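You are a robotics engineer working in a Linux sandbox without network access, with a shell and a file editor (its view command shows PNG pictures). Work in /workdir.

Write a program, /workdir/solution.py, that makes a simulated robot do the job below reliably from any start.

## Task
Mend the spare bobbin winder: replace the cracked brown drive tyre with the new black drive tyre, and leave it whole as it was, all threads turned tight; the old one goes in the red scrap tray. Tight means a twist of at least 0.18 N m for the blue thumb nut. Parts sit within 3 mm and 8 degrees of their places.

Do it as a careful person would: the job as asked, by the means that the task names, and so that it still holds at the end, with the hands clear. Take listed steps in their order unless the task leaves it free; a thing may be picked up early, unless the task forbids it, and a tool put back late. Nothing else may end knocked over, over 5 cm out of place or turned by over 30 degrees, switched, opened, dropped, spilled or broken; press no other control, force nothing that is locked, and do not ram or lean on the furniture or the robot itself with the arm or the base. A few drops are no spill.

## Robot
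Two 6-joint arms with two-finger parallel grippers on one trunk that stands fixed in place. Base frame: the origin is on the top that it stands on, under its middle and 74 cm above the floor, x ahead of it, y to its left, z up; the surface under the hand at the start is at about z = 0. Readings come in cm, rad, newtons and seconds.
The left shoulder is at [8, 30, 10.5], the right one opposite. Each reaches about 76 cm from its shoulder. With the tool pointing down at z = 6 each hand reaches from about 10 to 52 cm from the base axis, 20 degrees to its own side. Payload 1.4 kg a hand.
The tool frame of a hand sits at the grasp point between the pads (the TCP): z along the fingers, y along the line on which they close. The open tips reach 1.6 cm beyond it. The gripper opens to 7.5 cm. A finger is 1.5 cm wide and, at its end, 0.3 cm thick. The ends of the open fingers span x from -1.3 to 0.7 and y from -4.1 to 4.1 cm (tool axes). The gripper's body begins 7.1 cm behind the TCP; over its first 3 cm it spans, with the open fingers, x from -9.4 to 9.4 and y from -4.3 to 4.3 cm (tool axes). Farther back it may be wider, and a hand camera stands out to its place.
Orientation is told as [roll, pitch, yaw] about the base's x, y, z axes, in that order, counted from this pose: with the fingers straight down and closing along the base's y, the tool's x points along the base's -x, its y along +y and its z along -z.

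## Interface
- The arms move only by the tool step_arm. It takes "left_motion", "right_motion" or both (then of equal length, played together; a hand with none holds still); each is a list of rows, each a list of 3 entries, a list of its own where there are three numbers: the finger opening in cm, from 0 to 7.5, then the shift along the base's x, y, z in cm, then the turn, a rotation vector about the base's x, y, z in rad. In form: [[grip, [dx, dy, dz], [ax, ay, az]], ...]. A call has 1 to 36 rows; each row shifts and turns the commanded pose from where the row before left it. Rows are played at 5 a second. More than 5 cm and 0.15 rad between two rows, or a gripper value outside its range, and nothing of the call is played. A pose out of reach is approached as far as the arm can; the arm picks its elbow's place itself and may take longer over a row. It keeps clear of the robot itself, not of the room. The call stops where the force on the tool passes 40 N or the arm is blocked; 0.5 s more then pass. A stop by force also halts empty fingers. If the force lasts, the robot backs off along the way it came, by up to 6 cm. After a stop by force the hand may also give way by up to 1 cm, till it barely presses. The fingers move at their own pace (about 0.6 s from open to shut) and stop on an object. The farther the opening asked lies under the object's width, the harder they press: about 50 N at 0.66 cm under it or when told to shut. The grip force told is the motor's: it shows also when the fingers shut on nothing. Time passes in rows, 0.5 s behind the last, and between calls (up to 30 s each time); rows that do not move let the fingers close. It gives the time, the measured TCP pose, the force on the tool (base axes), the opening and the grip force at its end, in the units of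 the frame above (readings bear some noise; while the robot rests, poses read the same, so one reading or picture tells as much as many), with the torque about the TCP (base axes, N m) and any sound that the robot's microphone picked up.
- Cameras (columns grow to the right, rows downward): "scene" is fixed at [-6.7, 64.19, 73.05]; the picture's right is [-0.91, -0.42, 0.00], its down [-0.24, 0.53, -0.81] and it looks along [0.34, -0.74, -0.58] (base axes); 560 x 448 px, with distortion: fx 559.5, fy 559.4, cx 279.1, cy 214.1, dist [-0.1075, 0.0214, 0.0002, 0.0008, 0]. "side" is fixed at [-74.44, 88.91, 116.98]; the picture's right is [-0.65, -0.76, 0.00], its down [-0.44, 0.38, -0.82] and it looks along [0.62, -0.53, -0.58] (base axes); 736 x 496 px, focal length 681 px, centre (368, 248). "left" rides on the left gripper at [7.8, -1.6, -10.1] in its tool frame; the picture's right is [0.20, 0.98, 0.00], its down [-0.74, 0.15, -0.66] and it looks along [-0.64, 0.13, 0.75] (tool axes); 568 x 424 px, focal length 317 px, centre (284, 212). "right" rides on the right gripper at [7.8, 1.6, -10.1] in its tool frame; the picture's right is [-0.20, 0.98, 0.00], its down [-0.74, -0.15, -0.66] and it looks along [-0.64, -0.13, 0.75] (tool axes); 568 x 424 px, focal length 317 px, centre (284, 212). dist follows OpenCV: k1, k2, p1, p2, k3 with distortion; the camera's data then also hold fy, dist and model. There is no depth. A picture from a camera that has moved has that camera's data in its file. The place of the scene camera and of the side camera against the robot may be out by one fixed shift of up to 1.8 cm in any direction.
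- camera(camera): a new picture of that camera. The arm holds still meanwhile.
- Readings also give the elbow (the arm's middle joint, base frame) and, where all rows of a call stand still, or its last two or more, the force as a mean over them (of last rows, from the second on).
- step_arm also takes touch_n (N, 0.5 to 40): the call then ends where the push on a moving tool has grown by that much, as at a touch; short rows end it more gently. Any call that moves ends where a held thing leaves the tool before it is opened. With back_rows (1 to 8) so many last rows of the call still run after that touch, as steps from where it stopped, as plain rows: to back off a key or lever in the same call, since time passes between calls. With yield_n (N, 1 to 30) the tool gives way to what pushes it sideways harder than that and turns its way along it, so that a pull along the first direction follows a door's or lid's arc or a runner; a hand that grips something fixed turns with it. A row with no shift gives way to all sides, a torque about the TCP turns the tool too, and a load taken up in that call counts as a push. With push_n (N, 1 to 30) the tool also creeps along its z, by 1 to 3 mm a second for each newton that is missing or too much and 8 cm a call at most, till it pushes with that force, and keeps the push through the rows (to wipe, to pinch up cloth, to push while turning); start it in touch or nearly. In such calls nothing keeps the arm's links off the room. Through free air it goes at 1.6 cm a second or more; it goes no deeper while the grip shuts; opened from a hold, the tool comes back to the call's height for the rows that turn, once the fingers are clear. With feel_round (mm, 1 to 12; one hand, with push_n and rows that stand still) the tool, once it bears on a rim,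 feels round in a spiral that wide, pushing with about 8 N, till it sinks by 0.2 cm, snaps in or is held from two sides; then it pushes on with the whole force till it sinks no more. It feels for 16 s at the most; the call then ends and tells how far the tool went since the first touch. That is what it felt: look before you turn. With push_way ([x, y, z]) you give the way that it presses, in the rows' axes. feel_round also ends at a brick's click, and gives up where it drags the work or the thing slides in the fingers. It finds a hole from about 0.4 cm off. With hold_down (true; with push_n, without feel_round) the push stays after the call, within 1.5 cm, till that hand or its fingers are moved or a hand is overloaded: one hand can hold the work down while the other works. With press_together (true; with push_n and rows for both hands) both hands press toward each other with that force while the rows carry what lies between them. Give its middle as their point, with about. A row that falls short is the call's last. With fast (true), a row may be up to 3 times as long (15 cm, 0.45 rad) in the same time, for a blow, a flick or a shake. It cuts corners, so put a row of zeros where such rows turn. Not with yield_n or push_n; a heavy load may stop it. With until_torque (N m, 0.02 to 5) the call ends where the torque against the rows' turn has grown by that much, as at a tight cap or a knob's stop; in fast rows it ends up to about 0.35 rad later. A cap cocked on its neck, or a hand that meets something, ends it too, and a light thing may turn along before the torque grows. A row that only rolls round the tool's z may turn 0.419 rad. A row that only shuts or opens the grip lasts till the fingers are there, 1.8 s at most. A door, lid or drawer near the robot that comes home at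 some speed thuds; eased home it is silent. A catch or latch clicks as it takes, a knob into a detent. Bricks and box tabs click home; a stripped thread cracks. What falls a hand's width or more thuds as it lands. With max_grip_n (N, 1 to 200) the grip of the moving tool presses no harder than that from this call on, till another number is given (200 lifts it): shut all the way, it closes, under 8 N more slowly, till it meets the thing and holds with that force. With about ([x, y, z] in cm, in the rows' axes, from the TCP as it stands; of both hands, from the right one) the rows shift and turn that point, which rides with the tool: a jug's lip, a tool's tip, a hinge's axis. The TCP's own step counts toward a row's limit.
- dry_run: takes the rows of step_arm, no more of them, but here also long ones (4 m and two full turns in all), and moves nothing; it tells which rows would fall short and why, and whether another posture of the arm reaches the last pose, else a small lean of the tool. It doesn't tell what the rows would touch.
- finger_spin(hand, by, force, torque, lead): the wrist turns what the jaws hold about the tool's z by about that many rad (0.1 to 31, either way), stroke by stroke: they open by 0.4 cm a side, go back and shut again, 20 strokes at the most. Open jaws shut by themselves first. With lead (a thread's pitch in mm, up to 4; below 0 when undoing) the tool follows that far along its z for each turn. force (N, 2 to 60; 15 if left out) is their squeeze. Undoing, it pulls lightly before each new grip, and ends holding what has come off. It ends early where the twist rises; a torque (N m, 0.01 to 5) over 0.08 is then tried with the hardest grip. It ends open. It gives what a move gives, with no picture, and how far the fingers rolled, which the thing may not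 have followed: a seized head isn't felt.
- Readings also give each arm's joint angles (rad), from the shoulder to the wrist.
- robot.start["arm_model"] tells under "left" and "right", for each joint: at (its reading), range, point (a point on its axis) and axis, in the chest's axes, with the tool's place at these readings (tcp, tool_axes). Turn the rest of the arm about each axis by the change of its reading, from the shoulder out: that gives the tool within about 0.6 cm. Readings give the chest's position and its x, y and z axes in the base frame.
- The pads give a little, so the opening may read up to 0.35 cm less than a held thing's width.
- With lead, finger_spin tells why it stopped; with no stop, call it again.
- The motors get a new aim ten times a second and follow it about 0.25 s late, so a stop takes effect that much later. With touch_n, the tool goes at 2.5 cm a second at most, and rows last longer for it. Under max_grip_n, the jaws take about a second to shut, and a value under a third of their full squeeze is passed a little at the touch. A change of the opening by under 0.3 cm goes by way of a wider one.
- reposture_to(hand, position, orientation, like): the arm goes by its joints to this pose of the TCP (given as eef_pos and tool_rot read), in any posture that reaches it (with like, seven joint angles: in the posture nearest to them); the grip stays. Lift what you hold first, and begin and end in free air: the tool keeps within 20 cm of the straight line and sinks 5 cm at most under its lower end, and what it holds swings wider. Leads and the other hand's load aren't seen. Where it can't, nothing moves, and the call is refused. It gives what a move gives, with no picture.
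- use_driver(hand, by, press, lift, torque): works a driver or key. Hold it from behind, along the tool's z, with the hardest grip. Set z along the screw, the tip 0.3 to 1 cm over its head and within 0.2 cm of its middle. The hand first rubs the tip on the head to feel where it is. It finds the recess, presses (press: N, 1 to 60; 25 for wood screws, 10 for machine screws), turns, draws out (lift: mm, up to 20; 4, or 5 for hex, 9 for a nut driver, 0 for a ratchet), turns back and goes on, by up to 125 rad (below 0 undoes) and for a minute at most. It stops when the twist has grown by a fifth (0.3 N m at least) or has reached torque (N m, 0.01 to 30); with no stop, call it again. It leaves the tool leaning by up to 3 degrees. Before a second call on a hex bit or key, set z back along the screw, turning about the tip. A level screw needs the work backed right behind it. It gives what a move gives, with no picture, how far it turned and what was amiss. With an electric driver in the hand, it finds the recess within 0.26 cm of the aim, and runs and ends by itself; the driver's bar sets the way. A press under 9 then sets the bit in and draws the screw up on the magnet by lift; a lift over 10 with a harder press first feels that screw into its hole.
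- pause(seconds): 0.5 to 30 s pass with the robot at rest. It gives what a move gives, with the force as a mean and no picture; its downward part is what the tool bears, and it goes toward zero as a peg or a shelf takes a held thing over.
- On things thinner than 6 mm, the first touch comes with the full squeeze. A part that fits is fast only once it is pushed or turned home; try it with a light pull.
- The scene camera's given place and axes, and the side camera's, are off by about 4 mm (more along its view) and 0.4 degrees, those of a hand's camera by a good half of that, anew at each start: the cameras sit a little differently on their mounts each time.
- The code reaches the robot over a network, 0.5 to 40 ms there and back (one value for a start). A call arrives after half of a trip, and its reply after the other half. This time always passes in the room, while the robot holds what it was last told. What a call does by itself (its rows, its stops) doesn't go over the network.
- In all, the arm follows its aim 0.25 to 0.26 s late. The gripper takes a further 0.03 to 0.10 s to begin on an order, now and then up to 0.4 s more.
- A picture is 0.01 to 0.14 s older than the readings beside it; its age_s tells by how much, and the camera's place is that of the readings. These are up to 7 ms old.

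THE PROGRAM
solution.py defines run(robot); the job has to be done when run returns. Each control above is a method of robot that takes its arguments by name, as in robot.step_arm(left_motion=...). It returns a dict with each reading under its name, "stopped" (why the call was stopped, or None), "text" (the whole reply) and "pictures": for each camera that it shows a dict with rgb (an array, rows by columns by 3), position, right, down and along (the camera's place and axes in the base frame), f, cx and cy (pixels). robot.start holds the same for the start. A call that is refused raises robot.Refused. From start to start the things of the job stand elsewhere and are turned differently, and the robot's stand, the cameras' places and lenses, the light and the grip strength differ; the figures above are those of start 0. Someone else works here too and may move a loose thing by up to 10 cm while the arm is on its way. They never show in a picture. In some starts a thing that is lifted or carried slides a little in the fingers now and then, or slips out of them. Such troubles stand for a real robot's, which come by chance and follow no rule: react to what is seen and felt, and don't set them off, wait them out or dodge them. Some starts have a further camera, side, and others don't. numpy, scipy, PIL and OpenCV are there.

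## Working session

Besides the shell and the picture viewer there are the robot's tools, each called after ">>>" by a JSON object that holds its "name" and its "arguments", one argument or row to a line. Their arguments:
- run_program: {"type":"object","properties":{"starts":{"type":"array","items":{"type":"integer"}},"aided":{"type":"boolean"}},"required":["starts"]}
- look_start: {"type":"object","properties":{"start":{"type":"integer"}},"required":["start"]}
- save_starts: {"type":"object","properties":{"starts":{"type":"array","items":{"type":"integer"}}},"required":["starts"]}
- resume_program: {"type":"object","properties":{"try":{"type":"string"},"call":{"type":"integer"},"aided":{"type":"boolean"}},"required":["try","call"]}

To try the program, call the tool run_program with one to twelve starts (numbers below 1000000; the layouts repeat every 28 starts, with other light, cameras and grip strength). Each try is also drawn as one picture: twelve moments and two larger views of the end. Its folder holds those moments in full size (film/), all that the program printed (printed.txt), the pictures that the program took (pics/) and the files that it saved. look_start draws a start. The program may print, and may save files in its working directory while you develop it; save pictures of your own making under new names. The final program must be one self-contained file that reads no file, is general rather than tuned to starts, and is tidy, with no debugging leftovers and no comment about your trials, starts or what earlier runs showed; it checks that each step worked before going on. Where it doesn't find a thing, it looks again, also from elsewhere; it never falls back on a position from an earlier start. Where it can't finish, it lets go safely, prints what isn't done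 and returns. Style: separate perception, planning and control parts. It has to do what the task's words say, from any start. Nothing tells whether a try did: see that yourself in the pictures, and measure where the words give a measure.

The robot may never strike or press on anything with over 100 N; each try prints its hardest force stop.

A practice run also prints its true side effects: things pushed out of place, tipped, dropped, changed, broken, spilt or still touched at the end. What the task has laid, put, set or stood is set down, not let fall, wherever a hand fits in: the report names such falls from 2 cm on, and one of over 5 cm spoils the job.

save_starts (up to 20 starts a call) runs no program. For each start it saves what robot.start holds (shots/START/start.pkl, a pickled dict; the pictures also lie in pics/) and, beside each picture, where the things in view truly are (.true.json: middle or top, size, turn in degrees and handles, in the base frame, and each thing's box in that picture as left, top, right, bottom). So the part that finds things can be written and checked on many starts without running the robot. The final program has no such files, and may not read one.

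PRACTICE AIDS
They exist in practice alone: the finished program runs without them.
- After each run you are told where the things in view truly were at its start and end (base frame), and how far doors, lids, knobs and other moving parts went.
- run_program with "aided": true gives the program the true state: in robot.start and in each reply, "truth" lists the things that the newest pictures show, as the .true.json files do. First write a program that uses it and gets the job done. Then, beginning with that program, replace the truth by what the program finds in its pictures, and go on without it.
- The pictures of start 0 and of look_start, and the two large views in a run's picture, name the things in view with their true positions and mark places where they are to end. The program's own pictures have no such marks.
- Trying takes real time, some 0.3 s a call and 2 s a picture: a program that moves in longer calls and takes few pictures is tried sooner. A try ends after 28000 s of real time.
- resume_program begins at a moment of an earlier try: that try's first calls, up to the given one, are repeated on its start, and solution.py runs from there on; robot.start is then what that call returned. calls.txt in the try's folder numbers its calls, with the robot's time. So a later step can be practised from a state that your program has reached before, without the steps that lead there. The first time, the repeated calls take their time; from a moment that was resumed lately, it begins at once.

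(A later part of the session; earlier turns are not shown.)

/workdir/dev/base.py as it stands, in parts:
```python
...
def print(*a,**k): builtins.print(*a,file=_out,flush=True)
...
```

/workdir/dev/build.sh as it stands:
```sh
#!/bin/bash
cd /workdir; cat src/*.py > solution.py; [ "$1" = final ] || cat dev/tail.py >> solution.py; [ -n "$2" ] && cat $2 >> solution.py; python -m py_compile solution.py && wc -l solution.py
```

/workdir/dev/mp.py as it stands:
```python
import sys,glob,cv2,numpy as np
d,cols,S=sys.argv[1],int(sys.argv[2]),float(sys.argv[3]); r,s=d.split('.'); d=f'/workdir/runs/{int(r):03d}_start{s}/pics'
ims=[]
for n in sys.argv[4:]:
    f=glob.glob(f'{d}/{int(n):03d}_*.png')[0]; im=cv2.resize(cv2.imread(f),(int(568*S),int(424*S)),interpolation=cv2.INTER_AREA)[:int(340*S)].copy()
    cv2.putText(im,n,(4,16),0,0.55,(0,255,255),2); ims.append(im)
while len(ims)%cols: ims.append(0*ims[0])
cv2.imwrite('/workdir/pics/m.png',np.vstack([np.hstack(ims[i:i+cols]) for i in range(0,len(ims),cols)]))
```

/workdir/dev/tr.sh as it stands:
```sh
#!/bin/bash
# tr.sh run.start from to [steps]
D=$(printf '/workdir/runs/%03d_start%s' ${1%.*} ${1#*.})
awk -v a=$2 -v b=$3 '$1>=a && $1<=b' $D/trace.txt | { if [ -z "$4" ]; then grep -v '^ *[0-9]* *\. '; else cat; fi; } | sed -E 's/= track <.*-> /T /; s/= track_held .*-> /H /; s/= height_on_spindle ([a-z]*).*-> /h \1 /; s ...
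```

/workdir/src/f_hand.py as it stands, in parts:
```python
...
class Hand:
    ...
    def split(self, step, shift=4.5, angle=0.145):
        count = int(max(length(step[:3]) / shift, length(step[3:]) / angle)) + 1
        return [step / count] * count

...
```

View /workdir/pics/m.png

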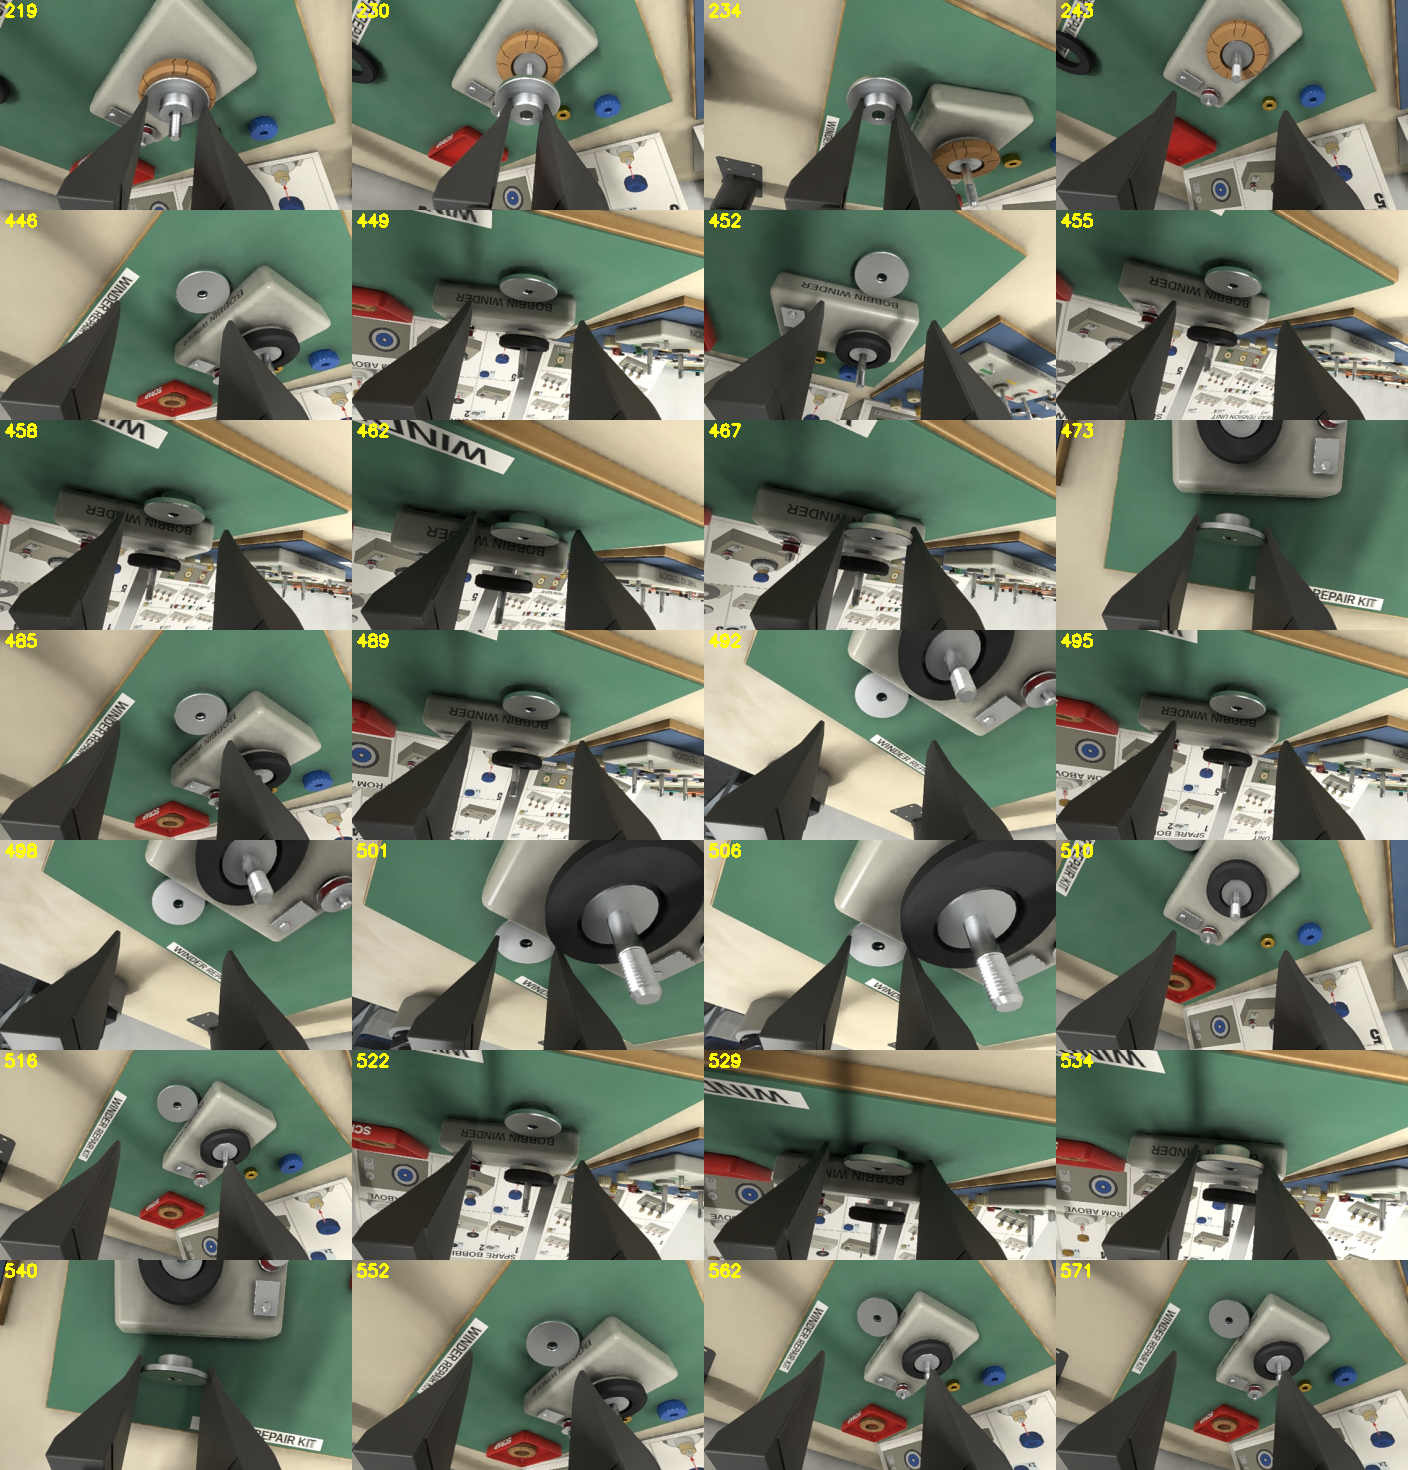

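```bash
cd /workdir; python dev/mp.py 24.208 4 0.62 364 368 373 375 376 379 383 389 392 399 402 405 408 415 418 423 427 433; sed -n 228,243p runs/024_start208/calls.txt | tr '\n' ';'; dev/build.sh
```

```text
228 334.7 s step_arm;229 334.8 s camera;230 338.4 s dry_run;231 341.9 s step_arm;232 341.9 s camera;233 342.9 s step_arm;234 343.6 s step_arm;235 344.3 s step_arm;236 345.1 s step_arm;237 345.8 s step_arm;238 347.0 s step_arm;239 348.1 s step_arm;240 356.2 s step_arm;241 356.2 s dry_run;242 356.3 s dry_run;243 362.4 s step_arm;2228 solution.py
```

View /workdir/pics/m.png

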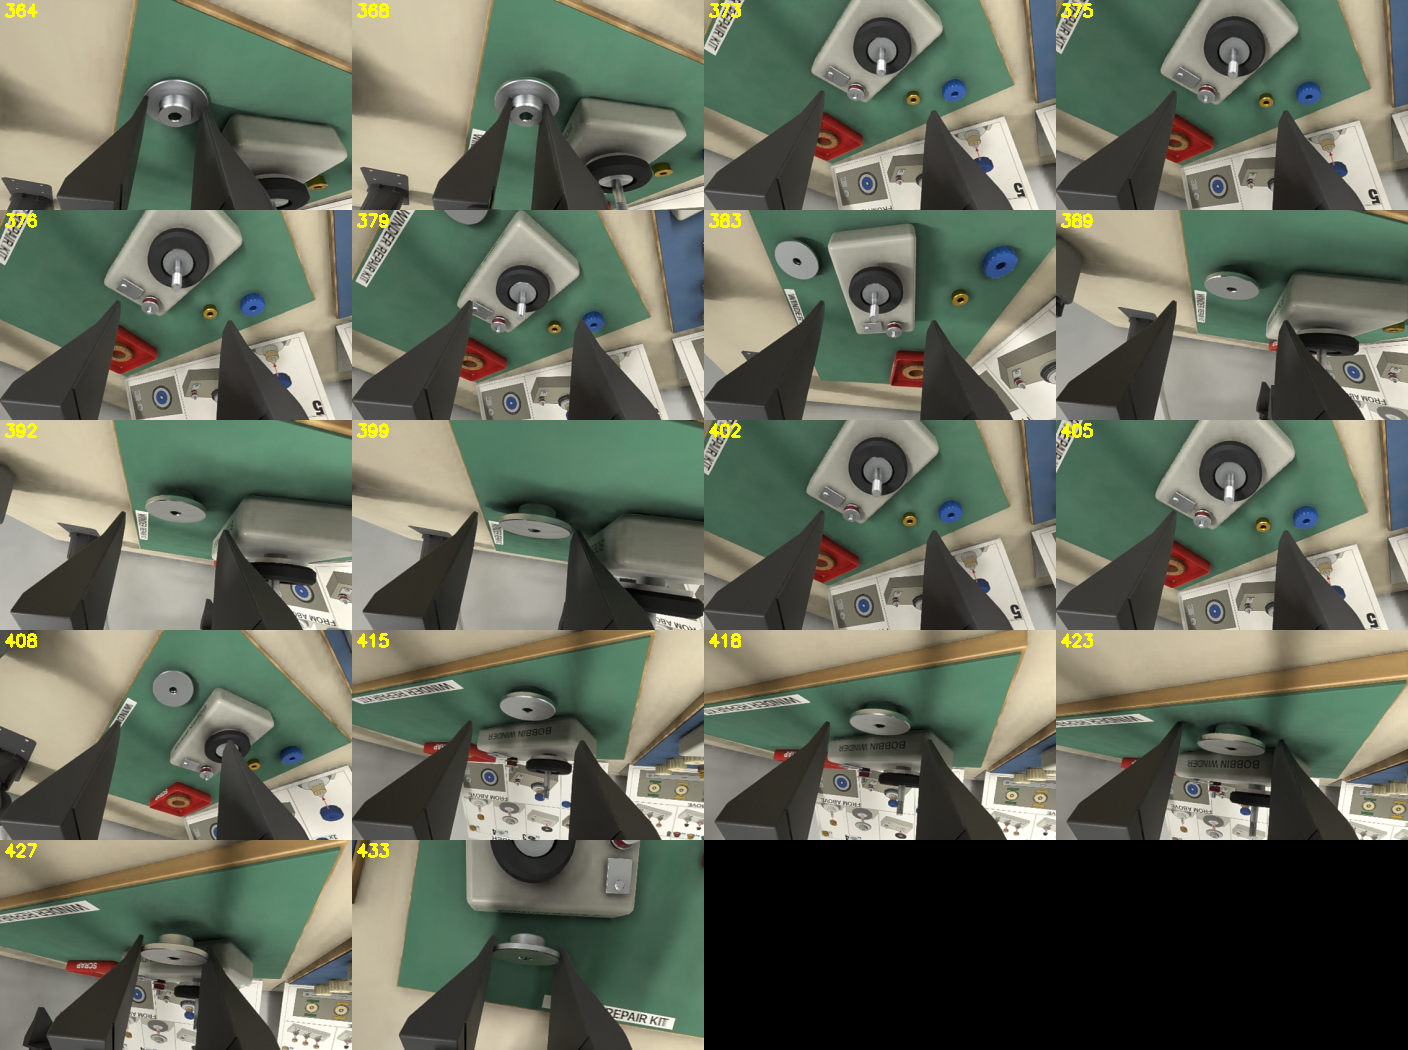

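>>> {"name": "run_program", "arguments": {
  "starts": [208,209,206],
  "aided": true
}}

```text
start 208: the program ran to its end; ended at 725 s after 529 calls; force stops 0; side effects: none; picture: runs/025_start208/film.png
truly, at the start (base frame, cm): spare winder body middle [28.8, 3.4, 5.6], turned -74.0 degrees; black drive tyre middle [19.1, -13.3, 1.8], turned -60.0 degrees; clamp plate middle [28.1, 5.5, 7.3], turned -74.0 degrees; brass collar middle [28.1, 5.5, 8.5], turned -74.0 degrees; blue thumb nut middle [28.1, 5.5, 9.9], turned -74.0 degrees; cracked brown drive tyre middle [28.1, 5.5, 6.0], turned -74.0 degrees; scrap tray top [39.8, -16.3, 1.6], turned -84.0 degrees; red cone spring middle [42.2, 30.0, 2.9], turned -90.0 degrees; green cone spring middle [36.0, 30.0, 2.9], turned -90.0 degrees; tension knob middle [42.2, 23.6, 2.2], turned -90.0 degrees; tension knob middle [36.0, 23.6, 2.2], turned -90.0 degrees; black release collar middle [42.2, 36.4, 2.4], turned -90.0 degrees; black release collar middle [36.0, 36.4, 2.4], turned -90.0 degrees; yellow cone spring middle [48.4, 30.0, 2.9], turned -90.0 degrees; tension knob middle [48.4, 23.6, 2.2], turned -90.0 degrees; black release collar middle [48.4, 36.4, 2.4], turned -90.0 degrees
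truly, at the end (base frame, cm): spare winder body middle [28.8, 3.4, 5.6], turned -73.0 degrees; black drive tyre middle [28.1, 5.5, 6.0], turned -36.0 degrees; clamp plate middle [28.1, 5.6, 7.3], turned -87.0 degrees; brass collar middle [28.2, 5.5, 8.5], turned -72.0 degrees; blue thumb nut middle [28.1, 5.5, 9.9], turned -110.0 degrees; cracked brown drive tyre middle [39.7, -16.2, 2.2], turned 7.0 degrees; scrap tray top [39.8, -16.3, 1.6], turned -84.0 degrees; red cone spring middle [42.2, 30.0, 2.9], turned -90.0 degrees; green cone spring middle [36.0, 30.0, 2.9], turned -90.0 degrees; tension knob middle [42.2, 23.6, 2.2], turned -90.0 degrees; tension knob middle [36.0, 23.6, 2.2], turned -90.0 degrees; black release collar middle [42.2, 36.4, 2.4], turned -90.0 degrees; black release collar middle [36.0, 36.4, 2.4], turned -90.0 degrees; tension knob middle [48.4, 23.6, 2.2], turned -90.0 degrees; black release collar middle [48.4, 36.4, 2.4], turned -90.0 degrees; tension unit kit board middle [36.0, 39.6, 1.3], turned -90.0 degrees
fit the clamp plate: the clamp plate isn't between the fingers
The thumb nut is done up with about 0.33 N m.
The winder is mended.
calls 529 clock 725 real 1225

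start 209: the program ran to its end; ended at 714 s after 536 calls; force stops 0; side effects: none; picture: runs/025_start209/film.png
truly, at the start (base frame, cm): spare winder body middle [30.2, 3.2, 5.6], turned -108.0 degrees; black drive tyre middle [20.3, 0.1, 1.8], turned -102.0 degrees; clamp plate middle [30.9, 5.3, 7.3], turned -108.0 degrees; brass collar middle [30.9, 5.3, 8.5], turned -108.0 degrees; blue thumb nut middle [30.9, 5.3, 9.9], turned -108.0 degrees; cracked brown drive tyre middle [30.9, 5.3, 6.0], turned -108.0 degrees; scrap tray top [26.7, -17.2, 1.6], turned -123.0 degrees; red cone spring middle [42.2, 30.0, 2.9], turned -90.0 degrees; green cone spring middle [36.0, 30.0, 2.9], turned -90.0 degrees; tension knob middle [42.2, 23.6, 2.2], turned -90.0 degrees; tension knob middle [36.0, 23.6, 2.2], turned -90.0 degrees; black release collar middle [42.2, 36.4, 2.4], turned -90.0 degrees; black release collar middle [36.0, 36.4, 2.4], turned -90.0 degrees; yellow cone spring middle [48.4, 30.0, 2.9], turned -90.0 degrees; tension knob middle [48.4, 23.6, 2.2], turned -90.0 degrees; black release collar middle [48.4, 36.4, 2.4], turned -90.0 degrees
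truly, at the end (base frame, cm): spare winder body middle [30.2, 3.2, 5.6], turned -108.0 degrees; black drive tyre middle [30.9, 5.3, 6.0], turned -155.0 degrees; clamp plate middle [30.9, 5.3, 7.3], turned -116.0 degrees; brass collar middle [30.9, 5.3, 8.5], turned -116.0 degrees; blue thumb nut middle [30.9, 5.3, 9.9], turned -99.0 degrees; cracked brown drive tyre middle [26.7, -17.8, 2.2], turned -129.0 degrees; scrap tray top [26.7, -17.2, 1.6], turned -123.0 degrees; red cone spring middle [42.2, 30.0, 2.9], turned -90.0 degrees; green cone spring middle [36.0, 30.0, 2.9], turned -90.0 degrees; tension knob middle [42.2, 23.6, 2.2], turned -90.0 degrees; tension knob middle [36.0, 23.6, 2.2], turned -90.0 degrees; black release collar middle [42.2, 36.4, 2.4], turned -90.0 degrees; black release collar middle [36.0, 36.4, 2.4], turned -90.0 degrees; yellow cone spring middle [48.4, 30.0, 2.9], turned -90.0 degrees; tension knob middle [48.4, 23.6, 2.2], turned -90.0 degrees; black release collar middle [48.4, 36.4, 2.4], turned -90.0 degrees
fit the clamp plate: the clamp plate slipped out of the fingers
The thumb nut is done up with about 0.33 N m.
The winder is mended.
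calls 536 clock 714 real 1295

start 206: the program ran to its end; ended at 884 s after 690 calls; force stops 0; side effects: none; picture: runs/025_start206/film.png
truly, at the start (base frame, cm): spare winder body middle [36.4, 5.3, 5.6], turned -129.0 degrees; black drive tyre middle [21.7, 9.8, 1.8], turned -156.0 degrees; clamp plate middle [37.8, 7.0, 7.3], turned -129.0 degrees; brass collar middle [37.8, 7.0, 8.5], turned -129.0 degrees; blue thumb nut middle [37.8, 7.0, 9.9], turned -129.0 degrees; cracked brown drive tyre middle [37.8, 7.0, 6.0], turned -129.0 degrees; scrap tray top [32.2, -10.4, 1.6], turned 174.0 degrees; red cone spring middle [42.2, 30.0, 2.9], turned -90.0 degrees; green cone spring middle [36.0, 30.0, 2.9], turned -90.0 degrees; tension knob middle [42.2, 23.6, 2.2], turned -90.0 degrees; tension knob middle [36.0, 23.6, 2.2], turned -90.0 degrees; black release collar middle [42.2, 36.4, 2.4], turned -90.0 degrees; black release collar middle [36.0, 36.4, 2.4], turned -90.0 degrees; yellow cone spring middle [48.4, 30.0, 2.9], turned -90.0 degrees; tension knob middle [48.4, 23.6, 2.2], turned -90.0 degrees; black release collar middle [48.4, 36.4, 2.4], turned -90.0 degrees
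truly, at the end (base frame, cm): spare winder body middle [36.4, 5.3, 5.6], turned -129.0 degrees; black drive tyre middle [37.8, 7.1, 6.0], turned -145.0 degrees; clamp plate middle [37.8, 7.1, 7.3], turned -132.0 degrees; brass collar middle [37.8, 7.1, 8.5], turned -178.0 degrees; blue thumb nut middle [37.8, 7.0, 9.9], turned -132.0 degrees; cracked brown drive tyre middle [32.3, -10.7, 2.2], turned -160.0 degrees; scrap tray top [32.2, -10.4, 1.6], turned 174.0 degrees; red cone spring middle [42.2, 30.0, 2.9], turned -90.0 degrees; green cone spring middle [36.0, 30.0, 2.9], turned -90.0 degrees; tension knob middle [42.2, 23.6, 2.2], turned -90.0 degrees; tension knob middle [36.0, 23.6, 2.2], turned -90.0 degrees; black release collar middle [42.2, 36.4, 2.4], turned -90.0 degrees; black release collar middle [36.0, 36.4, 2.4], turned -90.0 degrees; yellow cone spring middle [48.4, 30.0, 2.9], turned -90.0 degrees; tension knob middle [48.4, 23.6, 2.2], turned -90.0 degrees; black release collar middle [48.4, 36.4, 2.4], turned -90.0 degrees
The thumb nut is done up with about 0.41 N m.
The winder is mended.
calls 690 clock 884 real 1660
```

```bash
cd /workdir; for s in 208 209 206; do echo == $s; grep "SETBACK" runs/025_start$s/trace.txt | cut -c1-200; done; grep -n "> attempt" runs/025_start20[68]/trace.txt | cut -c1-120
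```

```text
== 208
 316       ! SETBACK in pick_up: the clamp plate isn't between the fingers
 321      ! SETBACK in measure: the clamp plate isn't on the spindle
== 209
 300       ! SETBACK in travel: the clamp plate slipped out of the fingers
 305      ! SETBACK in measure: the clamp plate isn't on the spindle
== 206
runs/025_start206/trace.txt:3:   0  > attempt look round the bench black
runs/025_start206/trace.txt:50:  32  > attempt take off the blue thumb nut nut
runs/025_start206/trace.txt:496: 233  > attempt take off the brass collar collar
runs/025_start206/trace.txt:550: 256  > attempt take off the clamp plate plate
runs/025_start206/trace.txt:615: 286  > attempt lay the old tyre in the scrap tray brown
runs/025_start206/trace.txt:692: 322  > attempt fit the new black tyre black
runs/025_start206/trace.txt:768: 355  > attempt fit the clamp plate plate
runs/025_start206/trace.txt:863: 399  > attempt fit the brass collar collar
runs/025_start206/trace.txt:944: 436  > attempt do up the thumb nut nut
runs/025_start208/trace.txt:3:   0  > attempt look round the bench black
runs/025_start208/trace.txt:50:  32  > attempt take off the blue thumb nut nut
runs/025_start208/trace.txt:278: 135  > attempt take off the brass collar collar
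runs/025_start208/trace.txt:337: 160  > attempt take off the clamp plate plate
runs/025_start208/trace.txt:397: 186  > attempt lay the old tyre in the scrap tray brown
runs/025_start208/trace.txt:532: 249  > attempt fit the new black tyre black
runs/025_start208/trace.txt:644: 299  > attempt fit the clamp plate plate
runs/025_start208/trace.txt:799: 369  > attempt fit the brass collar collar
runs/025_start208/trace.txt:879: 407  > attempt do up the thumb nut nut
```

```bash
cd /workdir; W=150 dev/tr.sh 25.208 300 328 s | grep -v "feasible\|spot_winder\|acquire_winder"; echo; W=260 dev/tr.sh 25.209 292 312 s | grep -v "feasible\|spot_winder\|acquire_winder"
```

```text
 300 < picker L
 300 > pick_up L plate
 300 > hover_over L plate
 301 > travel L <18.93,6.94,6.34 y-1.36>
 302 . L 11r g7.5 d[-9.53,1.84,-6.46] r[.02,.01,-.54] -> [18.95,7.25,8.28] [.01,-.24,-1.36] F[0, 0, 0] T[.07,.03,.01] w7.48/0 
 302 TRUE pl[18.7,5.7,1.9]y-99.0t0
 303 TRUE pl[18.7,5.1,1.9]y-99.0t1
 303 = spot_part plate 1.22 -> ((.90,[18.90,6.00,1.22]),(.34,[15.90,-2.40,1.22]))
 303 = acquire_part plate <18.93,6.94,1.22 y.00> 12.00 -> (<18.89,5.47,1.17 y.00 a-.004,.022>q.84n222,<18.88,5.47,1.17 y-.00 a-.004,.022>q.84n222)
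 303 < hover_over <18.93,6.94,1.84 y-1.36>s2.7b2.4
 304 . L 1r g3.8 d[.00,.00,.00] r[.00,.00,.00] -> [18.80,7.25,8.11] [.01,-.23,-1.37] F[0, 1, 1] T[.01,.05,.00] w4.29/1 
 304 TRUE pl[18.6,4.4,1.9]y-100.0t0
 305 . L 3r g3.8 d[-.04,-1.23,-3.39] r[.01,-.01,.01] -> [18.74,5.97,4.84] [.01,-.23,-1.36] F[1, -1, 1] T[.02,.02,-.01] w3.78/0 
 306 T <18.71,3.79,1.22 y.00 a-.003,.017>q.81n205
 307 . L 1r g3.8 d[.05,-2.12,.35] r[-.01,-.01,-.00] -> [18.59,4.48,4.65] [.01,-.23,-1.36] F[-1, 2, -1] T[.03,.02,.01] w3.78/0 
 308 T <18.74,3.80,1.24 y-.00 a-.003,.014>q.81n212
 309 . L 1r g3.8 d[-.05,-.03,.22] r[.00,.00,.00] -> [18.73,4.07,4.93] [.01,-.23,-1.36] F[-1, 3, 0] T[-.03,.04,-.03] w3.78/0 
 310 T <18.75,3.81,1.31 y.00 a-.001,.011>q.82n216
 311 . L 1r g3.8 d[-.04,.18,-1.09] r[.00,-.00,-.01] -> [18.72,3.85,4.38] [.02,-.24,-1.36] F[0, 0, 1] T[.06,.04,.00] w3.78/0 
 311 > feel_along L [.00,-.00,-1.00] .83
 312 . L 1r g3.8 d[.05,-.10,-.32] r[-.00,-.00,.00] -> [18.76,3.79,3.95] [.01,-.24,-1.36] F[1, 0, 1] T[.01,.03,-.03] w3.78/0 
 313 . L 1r g3.8 d[.00,.00,-.35] r[.00,.00,.00] -> [18.73,3.79,3.57] [.01,-.24,-1.36] F[0, 1, 0] T[.03,.03,.01] w3.78/0 
 314 . L 1r g3.8 d[.00,.00,-.35] r[.00,.00,.00] -> [18.72,3.78,3.54] [.01,-.24,-1.36] F[0, -1, 2] T[-.03,.09,-.04] w3.76/0 
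 314 < feel_along False
 315 . L 1r g3.8 d[-.05,-.26,.66] r[-.01,.00,.01] -> [18.71,3.77,3.57] [.01,-.24,-1.36] F[1, 1, 2] T[-.03,.02,-.04] w3.76/0 
 316 T <18.72,3.80,1.30 y.00 a-.001,.013>q.78n194
 316 ! SETBACK in pick_up: the clamp plate isn't between the fingers
 316 > recover plate
 316 > find_winder 
 316 > sight_winder L [28.36,5.16,1.20]
 316 > look_at [28.36,5.16,7.20] 7.00 L
 318 . L 15r g7.5 d[9.30,2.09,12.40] r[.01,.01,.54] -> [27.76,5.74,15.96] [.01,-.23,-.84] F[0, 0, 1] T[.00,.02,-.03] w7.48/0 
 319 < sight_winder True
 319 > look_on_spindle plate
 319 > hover -.83
 319 > travel L <28.48,5.26,12.70 y-.83>
 320 . L 3r g7.5 d[.25,-.16,-1.33] r[-.02,.00,-.01] -> [28.22,5.52,14.65] [.00,-.24,-.83] F[1, -3, 2] T[.03,.01,.00] w7.48/0 
 320 > measure plate
 321 T <28.44,5.21,1.21 y-1.31 a.000,.003>q.81n500
 321 h plate (5.70,.26)
 321 ! SETBACK in measure: the clamp plate isn't on the spindle
 322 = spot_part plate 9.20 -> ((.37,[27.90,6.00,9.20]))
 322 = acquire_part plate <28.45,5.25,9.20 y-1.31> 1.00 -> (<27.02,6.42,8.84 y-.00 a-.084,.071>q.61n226,<27.04,6.40,8.95 y-1.31 a.004,-.003>q.56n226) 
 322 > fit plate
 322 > get_hold plate L
 322 > fetch plate L
 322 > find_part plate
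 322 > examine plate [18.72,3.80,1.20] 10.00 2
 322 > look_at [18.72,3.80,1.20] 11.50
 324 . L 10r g7.5 d[-11.21,1.34,-.13] r[.00,.00,-.29] -> [17.16,6.94,14.54] [.00,-.24,-1.12] F[1, -1, 1] T[.02,.00,.03] w7.48/0 
 325 = spot_part plate 1.20 -> ((.94,[18.60,4.20,1.20]))
 325 = acquire_part plate <18.72,3.80,1.20 y.00> 10.00 -> (<18.81,3.86,1.14 y.00 a-.008,.018>q.87n228,<18.81,3.86,1.13 y.00 a-.008,.018>q.87n228)
 325 > picker plate L
 326 < picker L
 326 > pick_up L plate
 326 > hover_over L plate
 327 > travel L <18.81,3.86,6.26 y-1.11>
 328 . L 8r g7.5 d[1.73,-2.57,-6.93] r[.02,.00,.03] -> [18.77,4.24,8.05] [.01,-.23,-1.11] F[1, -1, 2] T[.01,.01,.01] w7.48/0 

 292 . L 1r g3.8 d[.00,.00,-.35] r[.00,.00,.00] -> [23.70,10.30,3.28] [-.02,-.19,-.53] F[0, -1, 5] T[.09,-.02,.00] w3.80/0 
 292 < feel_along True
 293 . L 1r g3.8 d[.00,-.30,.76] r[-.01,-.01,-.01] -> [23.62,10.24,3.33] [-.02,-.19,-.53] F[0, 0, 2] T[.01,-.05,.00] w3.80/0 
 294 T <23.90,10.13,1.15 y-.00 a-.015,-.001>q.80n188
 294 > close_on L plate <23.90,10.13,1.15 y-.00 a-.015,-.001>
 295 . L 1r g3.8 d[-.08,-.06,.05] r[-.00,-.00,-.00] -> [23.64,10.24,3.34] [-.02,-.19,-.53] F[0, -1, 2] T[.03,.02,.01] w3.80/0 
 296 . L 1r g.0 d[.00,.00,.00] r[.00,.00,.00] {'max_grip_n': 30.0} -> [23.63,10.23,3.34] [-.02,-.19,-.53] F[1, -1, 1] T[.03,-.01,.00] w2.25/30 
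 297 . L 2r g.0 d[.14,-.15,2.51] r[-.01,-.01,.00] -> [23.64,10.14,5.19] [-.02,-.20,-.53] F[0, 0, -1] T[-.01,-.03,-.04] w2.25/29 
 297 TRUE pl[23.7,9.8,3.7]y-90.0t0
 298 H <-.15,.02,-.47 y.54 a-.004,-.009>q.83n163
 298 > put_on plate
 298 > bring_over_spindle -.77
 298 > travel L <31.19,5.61,11.87 y-.77 a.009,.003>
 299 . L 11r g.0 d[7.20,-4.10,7.68] r[-.00,.03,-.23] -> [27.21,7.97,12.70] [-.04,-.18,-.64] F[2, -2, 2] T[-.03,.03,-.01] w.00/0 STOP stopped in row 9 (left hand): the held thing left the tool; the commanded pose is now the measured one 
 299 TRUE pl[23.8,9.6,1.9]y-103.0t0
 300 . L 1r g3.8 d[.00,.00,.00] r[.00,.00,.00] -> [27.16,8.01,12.69] [-.04,-.18,-.64] F[2, -1, 1] T[-.01,.03,.00] w3.80/0 
 300 ! SETBACK in travel: the clamp plate slipped out of the fingers
 300 > recover plate
 300 > find_winder 
 300 > sight_winder L [31.08,5.73,1.20]
 300 > look_at [31.08,5.73,7.20] 7.00 L
 302 . L 6r g7.5 d[3.40,-1.65,3.08] r[-.00,-.01,-.12] -> [30.28,6.55,15.98] [-.03,-.20,-.76] F[-1, 1, -2] T[.01,.03,.04] w7.50/0 
 303 < sight_winder True
 303 > look_on_spindle plate
 303 > hover -.77
 303 > travel L <31.20,5.78,12.70 y-.77>
 304 . L 3r g7.5 d[.54,-.37,-1.36] r[-.01,-.01,-.00] -> [31.01,5.96,14.60] [-.03,-.21,-.76] F[2, -2, 2] T[.05,-.01,-.01] w7.50/0 
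 304 > measure plate
 305 T <31.13,5.71,1.21 y-1.85 a.001,.002>q.83n470
 305 h plate (5.72,.28)
 305 ! SETBACK in measure: the clamp plate isn't on the spindle
 306 = spot_part plate 9.20 -> ((.43,[30.30,6.00,9.20]))
 306 = acquire_part plate <31.14,5.73,9.20 y-1.85> 1.00 -> (<29.65,6.78,8.95 y.00 a-.090,.063>q.61n228,<29.68,6.76,9.06 y-1.85 a-.001,-.010>q.55n224) [1.0s]
 306 > fit plate
 306 > get_hold plate L
 306 > fetch plate L
 306 > find_part plate
 306 > sight_winder R [31.14,5.73,1.20]
 306 > look_at [31.14,5.73,7.20] 7.00 R
 307 . L 20r g7.5 d[8.61,23.69,-3.13] r[.10,.26,.76] -> [39.64,29.51,11.94] [-.03,.03,.00] F[0, 0, 0] T[.00,.04,-.02] w7.50/0 
 309 . R 28r g7.5 d[-8.95,34.81,3.39] r[.09,-.24,.95] -> [30.79,5.03,15.90] [.00,-.23,.95] F[-3, -4, -3] T[.03,.01,.05] w7.47/0 
 310 < sight_winder True
 310 > examine plate [27.46,7.76,1.20] 10.00 2
 310 > look_at [27.46,7.76,1.20] 11.50
 311 . R 28r g7.5 d[8.86,-35.09,-3.70] r[-.11,.25,-.95] -> [39.66,-29.85,12.72] [.00,.01,-.00] F[0, 0, 1] T[-.01,-.01,.00] w7.47/0 
```

```bash
cd /workdir; ls dev; ls runs | sed 's/_start.*//' | sort | uniq -c | tr '\n' ' '; sed -n 335,352p runs/024_start208/calls.txt | tr '\n' ';'; ls shots | tr '\n' ' '; grep -l tip_over runs/*/trace.txt
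```

```text
base.py
build.sh
e1.py
e2.py
e3.py
e4.py
ed.py
fcal.py
final_024.py
lib.py
mont.py
mp.py
ov.py
ov1.py
rcal.py
scal.py
show.py
src_008
src_013
src_016
src_017
src_020
src_022
t_acq.py
t_col.py
t_fall.py
t_feel.py
t_find.py
t_flip.py
t_grip.py
t_held.py
t_joint.py
t_lead.py
t_nut.py
t_plan.py
t_replay.py
t_slide.py
t_tau.py
t_tyre.py
t_w.py
tail.py
tr.sh
wcal.py
x_drop.py
x_dry.py
x_noside.py
      1 003       1 004       1 005       1 006       1 007       4 008       1 009      12 010      12 011      12 012      12 013      10 014       3 015       8 016       3 017       6 018       6 019       4 020       6 021       4 022       4 023      12 024       3 025 335 451.2 s camera;336 451.4 s camera;337 452.5 s dry_run;338 454.0 s step_arm;339 454.0 s camera;340 459.1 s dry_run;341 461.7 s step_arm;342 461.7 s camera;343 467.4 s dry_run;344 472.1 s step_arm;345 472.2 s dry_run;346 472.5 s dry_run;347 477.9 s step_arm;348 477.9 s camera;349 479.0 s step_arm;350 479.9 s step_arm;351 480.0 s camera;352 480.7 s step_arm;0 1 10 11 12 13 14 15 16 17 18 19 2 20 21 22 23 24 25 26 27 3 4 5 6 7 8 9 runs/019_start22/trace.txt
runs/019_start5/trace.txt
runs/019_start7/trace.txt
runs/020_start14/trace.txt
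runs/022_start14/trace.txt
runs/022_start25/trace.txt
```

```bash
cd /workdir; cat > dev/pc.py <<'EOF'
import sys,glob,os
r,s=sys.argv[1].split('.'); d=f'/workdir/runs/{int(r):03d}_start{s}'
pics=sorted(int(os.path.basename(f)[:-4].split('_')[0]) for f in glob.glob(d+'/pics/*.png')); pics=[p for p in pics if p]
cams=[l.split()[0] for l in open(d+'/calls.txt') if 'camera' in l]
print(len(pics),len(cams),' '.join(f'{p}:{c}' for p,c in zip(pics,cams) if int(sys.argv[2])<=p<=int(sys.argv[3])))
EOF
python dev/pc.py 24.208 190 600; sed -n 326,334p runs/024_start208/calls.txt | tr '\n' ';'; for f in 19.22 19.5 19.7 20.14 22.14 22.25; do D=$(printf 'runs/%03d_start%s' ${f%.*} ${f#*.}); for n in $(grep "> tip_over" $D/trace.txt | awk '{print $1}'); do echo "== $f $n"; W=170 dev/tr.sh $f $((n-1)) $((n+4)) s | grep "TRUE\|^ *[0-9]* \. " ; done; done | cut -c1-170 | head -90
```

```text
126 126 190:159 192:161 194:163 196:165 198:167 209:177 211:179 213:181 215:183 217:185 219:187 230:197 234:200 243:209 245:211 247:213 249:215 251:217 264:229 267:232 280:244 284:247 287:250 293:256 297:260 300:263 310:272 315:277 318:280 321:283 324:286 330:291 334:295 336:297 338:299 340:301 346:307 350:311 354:315 358:318 364:324 368:328 373:333 375:335 376:336 379:339 383:342 389:348 392:351 399:357 402:360 404:362 405:363 408:366 415:372 418:375 423:380 427:384 433:390 446:402 449:405 452:408 455:411 458:414 462:418 467:422 473:428 485:440 489:443 492:446 495:449 498:452 501:455 506:460 510:463 512:465 513:466 516:469 522:475 525:478 529:482 534:486 540:492 552:504 555:507 558:509 559:510 562:513 565:516 567:518 568:519 571:522
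326 441.2 s step_arm;327 442.1 s step_arm;328 442.1 s camera;329 445.4 s step_arm;330 446.4 s step_arm;331 446.4 s dry_run;332 447.8 s step_arm;333 447.8 s camera;334 451.2 s step_arm;== 19.22 289
 288 . L 1r g.0 d[.00,.00,-.35] r[.00,.00,.00] -> [46.73,10.85,3.67] [-.02,-.70,-1.36] F[-1, 1, 2] T[.05,.02,-.02] w4.52/26 
 289 . L 1r g.0 d[.00,.00,-.35] r[.00,.00,.00] -> [46.73,10.81,3.65] [-.02,-.70,-1.36] F[0, 0, 3] T[.05,.03,.00] w4.52/26 
 290 . L 8r g.0 d[-.23,2.87,-.01] r[-.01,-.01,-.00] {'max_grip_n': 10.0} -> [46.93,12.18,3.33] [-.00,-.76,-1.40] F[3, -3, 2] T[.03,.02,.01] w4.56/12 
 290 TRUE pl[47.0,11.3,2.7]y168.0t133
 291 . L 1r g.0 d[.59,-1.46,.22] r[-.05,-.01,-.02] -> [47.08,12.05,3.39] [.01,-.77,-1.40] F[1, -1, 0] T[.03,.02,.02] w4.56/12 
 291 TRUE pl[47.1,11.2,2.7]y168.0t133
 292 . L 1r g5.8 d[.00,.00,.00] r[.00,.00,.00] -> [47.16,11.99,3.32] [.01,-.77,-1.40] F[-1, 0, 1] T[.02,.02,.00] w5.75/0 
 292 TRUE pl[47.3,10.4,1.9]y161.0t180
 293 . L 3r g5.8 d[.44,-.11,5.12] r[-.01,-.02,.00] -> [47.35,11.98,6.96] [.01,-.77,-1.41] F[0, 1, -1] T[.02,-.03,-.05] w5.75/0 
== 19.22 488
 487 . L 1r g.0 d[.00,.00,-.35] r[.00,.00,.00] -> [46.40,11.05,3.68] [.01,-.74,-1.22] F[0, 0, 4] T[.13,.05,.05] w4.45/31 
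 487 TRUE pl[46.7,10.1,2.8]y7.0t127
 488 . L 1r g.0 d[.00,.00,-.35] r[.00,.00,.00] -> [46.39,10.75,3.62] [.02,-.75,-1.23] F[0, 0, 3] T[.06,.05,.02] w4.42/30 
 488 TRUE pl[46.8,10.0,2.7]y6.0t131
 489 . L 8r g.0 d[-.56,2.16,.87] r[-.03,-.04,-.01] {'max_grip_n': 10.0} -> [45.94,12.71,3.43] [.04,-.78,-1.26] F[1, -1, 0] T[-.04,-.01,-.04] w4.45/11 
 489 TRUE pl[46.2,11.7,2.5]y3.0t139
 490 . L 1r g.0 d[.42,-.66,.42] r[-.01,-.02,-.01] -> [45.94,12.63,3.45] [.05,-.78,-1.27] F[-1, 0, -1] T[.02,.01,.04] w4.45/11 
 491 . L 1r g5.7 d[.00,.00,.00] r[.00,.00,.00] -> [45.96,12.58,3.48] [.05,-.79,-1.27] F[1, 0, -1] T[.00,.07,.01] w5.64/0 
 491 TRUE pl[46.3,10.9,1.9]y-4.0t180
 492 . L 3r g5.7 d[.23,-.06,5.18] r[-.01,-.02,.00] -> [46.26,12.47,8.10] [.07,-.80,-1.28] F[-2, 1, -1] T[.00,-.05,.00] w5.64/0 
== 19.22 524
 523 . L 1r g.0 d[.00,.00,-.35] r[.00,.00,.00] -> [46.96,10.68,3.74] [.01,-.71,-1.37] F[0, 1, 2] T[.12,.05,.04] w4.52/31 
 524 . L 1r g.0 d[.00,.00,-.35] r[.00,.00,.00] -> [46.98,10.57,3.68] [.01,-.72,-1.38] F[-1, 0, 2] T[.09,.05,.03] w4.52/31 
 524 TRUE pl[47.1,10.1,2.9]y-170.0t124
 525 . L 8r g.0 d[-.15,2.82,.56] r[-.01,-.03,-.00] {'max_grip_n': 10.0} -> [46.99,12.20,3.60] [.04,-.76,-1.42] F[2, -1, 2] T[.05,.06,.07] w4.56/13 
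 525 TRUE pl[47.0,11.4,2.9]y-171.0t127
 526 . L 1r g.0 d[.48,-1.17,.47] r[-.03,-.02,-.02] -> [47.01,12.10,3.63] [.04,-.77,-1.42] F[-1, 0, 0] T[.00,.06,.03] w4.56/12 
 527 . L 1r g5.8 d[.00,.00,.00] r[.00,.00,.00] -> [47.02,12.09,3.63] [.04,-.77,-1.43] F[1, -1, 0] T[.02,.06,.00] w5.75/0 
 527 TRUE pl[47.2,10.3,1.9]y-171.0t180
 528 . L 3r g5.8 d[.21,-.05,5.16] r[-.00,-.01,.00] -> [47.28,12.12,7.97] [.06,-.77,-1.44] F[1, 0, -1] T[-.01,-.04,-.03] w5.75/0 
== 19.22 566
 565 . L 1r g.0 d[.00,.00,-.35] r[.00,.00,.00] -> [46.74,11.02,3.89] [.02,-.71,-1.38] F[1, 0, 3] T[.09,.05,.06] w4.42/27 
 565 TRUE pl[47.0,10.3,2.9]y19.0t121
 566 . L 1r g.0 d[.00,.00,-.35] r[.00,.00,.00] -> [46.76,11.03,3.86] [.02,-.71,-1.38] F[0, 2, 3] T[.08,.12,-.01] w4.42/27 
 566 TRUE tray[42.4,-16.2,1.6]y-90.0tNone
 567 . L 8r g.0 d[-.23,3.05,.60] r[-.01,-.03,-.00] {'max_grip_n': 10.0} -> [46.78,13.10,3.80] [.05,-.75,-1.42] F[2, -1, 0] T[-.03,.02,-.01] w4.42/11 
 567 TRUE pl[46.9,12.0,2.9]y18.0t124
 568 . L 1r g.0 d[.57,-.72,.49] r[-.03,-.02,-.02] -> [46.78,13.05,3.81] [.05,-.75,-1.43] F[-2, 0, 0] T[.03,-.05,.01] w4.42/12 
 569 . L 1r g5.6 d[.00,.00,.00] r[.00,.00,.00] -> [46.80,13.05,3.82] [.06,-.75,-1.44] F[0, 0, -1] T[.06,.04,.01] w5.64/0 
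 569 TRUE pl[47.2,10.9,1.9]y27.0t180
 570 . L 3r g5.6 d[.16,-.03,5.15] r[-.00,-.01,-.00] -> [46.94,13.02,8.31] [.07,-.75,-1.45] F[1, -1, -1] T[-.02,-.05,.02] w5.64/0 
== 19.22 601
 600 . L 1r g.0 d[.00,.00,-.35] r[.00,.00,.00] -> [46.97,10.56,3.61] [.03,-.72,-1.39] F[1, 0, 3] T[.10,.05,-.04] w4.52/26 
 600 TRUE pl[47.2,10.0,2.9]y-152.0t124
 601 . L 1r g.0 d[.00,.00,-.35] r[.00,.00,.00] -> [46.99,10.40,3.50] [.03,-.73,-1.39] F[0, 0, 2] T[.13,.07,.01] w4.52/26 
 601 TRUE pl[47.2,9.9,2.8]y-150.0t129
 602 . L 8r g.0 d[-.11,2.66,.68] r[-.02,-.03,-.01] {'max_grip_n': 10.0} -> [47.08,12.20,3.42] [.06,-.77,-1.44] F[2, -1, 0] T[-.02,-.03,.00] w4.56/12 
 602 TRUE pl[47.1,11.4,2.7]y-151.0t131
 603 . L 1r g.0 d[.58,-.98,.48] r[-.03,-.02,-.03] -> [47.07,12.12,3.44] [.06,-.77,-1.45] F[-1, 0, -1] T[-.04,-.02,.03] w4.56/12 
 604 . L 1r g5.8 d[.00,.00,.00] r[.00,.00,.00] -> [47.07,12.07,3.44] [.07,-.77,-1.45] F[-1, 0, -1] T[-.01,.00,.02] w5.75/0 
 604 TRUE pl[47.3,10.4,1.9]y-144.0t180
 605 . L 3r g5.8 d[.17,-.04,5.16] r[-.00,-.01,.00] -> [47.36,12.01,7.90] [.07,-.78,-1.46] F[0, 0, -1] T[-.01,-.05,.03] w5.75/0 
== 19.22 642
 641 . L 1r g.0 d[.00,.00,-.35] r[.00,.00,.00] -> [46.39,11.00,3.68] [.00,-.73,-1.23] F[-1, 1, 2] T[.03,.04,-.01] w4.42/26 
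 641 TRUE pl[46.7,10.2,2.9]y45.0t122
 642 . L 1r g.0 d[.00,.00,-.35] r[.00,.00,.00] -> [46.44,11.01,3.65] [.01,-.73,-1.23] F[0, 0, 2] T[.04,.06,.01] w4.42/31 
 642 TRUE pl[46.8,10.1,2.9]y45.0t123
 643 . L 8r g.0 d[-.59,2.54,.69] r[-.01,-.04,-.01] {'max_grip_n': 10.0} -> [46.10,12.72,3.57] [.04,-.77,-1.27] F[2, -2, 2] T[.03,.06,.00] w4.45/11 
 643 TRUE pl[46.4,11.7,2.8]y45.0t126
 644 . L 1r g.0 d[.59,-.95,.50] r[-.02,-.03,-.01] -> [46.16,12.50,3.62] [.05,-.77,-1.28] F[-1, 1, 0] T[.03,.07,-.03] w4.45/11 
 644 TRUE pl[46.4,11.6,2.9]y45.0t126
 645 . L 1r g5.7 d[.00,.00,.00] r[.00,.00,.00] -> [46.19,12.56,3.62] [.05,-.78,-1.28] F[-1, 0, 0] T[.01,.00,.01] w5.64/0 
 645 TRUE pl[46.8,10.7,1.9]y71.0t180
 646 . L 3r g5.7 d[.28,-.07,5.16] r[-.00,-.01,.00] -> [46.53,12.47,8.30] [.06,-.78,-1.30] F[-1, 0, -2] T[-.01,-.03,.01] w5.64/0 
== 19.22 679
 678 . L 1r g.0 d[.00,.00,-.35] r[.00,.00,.00] -> [46.75,10.65,3.82] [-.02,-.71,-1.50] F[1, 0, 3] T[.07,.04,.04] w4.42/31 
 678 TRUE pl[46.8,10.2,2.9]y-108.0t123
 679 . L 1r g.0 d[.00,.00,-.35] r[.00,.00,.00] -> [46.74,10.56,3.73] [-.02,-.71,-1.50] F[0, 1, 4] T[.13,.02,.01] w4.42/32 
 679 TRUE pl[46.8,10.1,2.9]y-108.0t125
 680 . L 8r g.0 d[.22,2.88,-.34] r[-.01,-.01,-.00] {'max_grip_n': 10.0} -> [47.06,11.86,3.51] [-.01,-.78,-1.54] F[2, -2, 2] T[.02,.04,.04] w4.42/11 
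 680 TRUE pl[47.0,11.0,2.7]y-110.0t129
 681 . L 1r g.0 d[.44,-1.54,.77] r[-.06,-.02,-.03] -> [47.01,11.64,3.56] [-.01,-.78,-1.55] F[-3, 1, 0] T[.05,-.02,.02] w4.42/11 
 681 TRUE pl[47.0,11.0,2.7]y-111.0t129
 682 . L 1r g5.6 d[.00,.00,.00] r[.00,.00,.00] -> [47.02,11.71,3.57] [-.01,-.78,-1.55] F[-2, 0, 1] T[-.03,.00,.01] w5.64/0 
 682 TRUE pl[47.0,10.0,1.9]y-106.0t180
 683 . L 3r g5.6 d[.15,-.04,5.18] r[-.00,-.01,.00] -> [47.31,11.63,7.11] [-.01,-.78,-1.55] F[1, 0, -2] T[.01,-.02,-.02] w5.64/0 
== 19.22 711
 710 . L 1r g.0 d[.00,.00,-.35] r[.00,.00,.00] -> [46.80,11.12,3.48] [-.03,-.70,-1.50] F[0, 0, 4] T[.08,.00,.01] w4.42/27 
 711 . L 1r g.0 d[.00,.00,-.35] r[.00,.00,.00] -> [46.80,11.10,3.47] [-.03,-.70,-1.50] F[0, 2, 6] T[.10,.01,.02] w4.42/26 
 712 . L 8r g.0 d[.01,2.94,-.49] r[-.00,-.00,-.01] {'max_grip_n': 10.0} -> [46.95,11.85,3.26] [-.00,-.79,-1.55] F[2, -3, 5] T[-.01,.02,.05] w4.42/12 
 712 TRUE pl[46.9,10.5,2.9]y64.0t121
 713 . L 1r g.0 d[.28,-2.13,.89] r[-.07,-.02,-.04] -> [46.89,11.60,3.34] [-.00,-.79,-1.57] F[-2, 0, 2] T[.02,.01,.00] w4.42/12 
 713 TRUE pl[46.9,10.5,2.9]y63.0t121
 714 . L 1r g5.6 d[.00,.00,.00] r[.00,.00,.00] -> [46.87,11.59,3.21] [.00,-.79,-1.57] F[0, 0, 1] T[-.06,.03,.00] w5.64/0 
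 714 TRUE pl[46.8,9.2,1.9]y72.0t180
 715 . L 3r g5.6 d[.16,-.04,5.04] r[-.00,-.02,.00] -> [46.81,11.60,6.59] [-.03,-.79,-1.55] F[0, 0, -2] T[-.02,-.02,-.02] w5.64/0 
== 19.22 751
 750 . L 1r g.0 d[.00,.00,-.35] r[.00,.00,.00] -> [46.79,10.31,3.83] [.02,-.71,-1.38] F[0, 0, 3] T[.10,.01,.03] w4.45/25 
 750 TRUE pl[46.9,9.8,2.9]y-101.0t122
```

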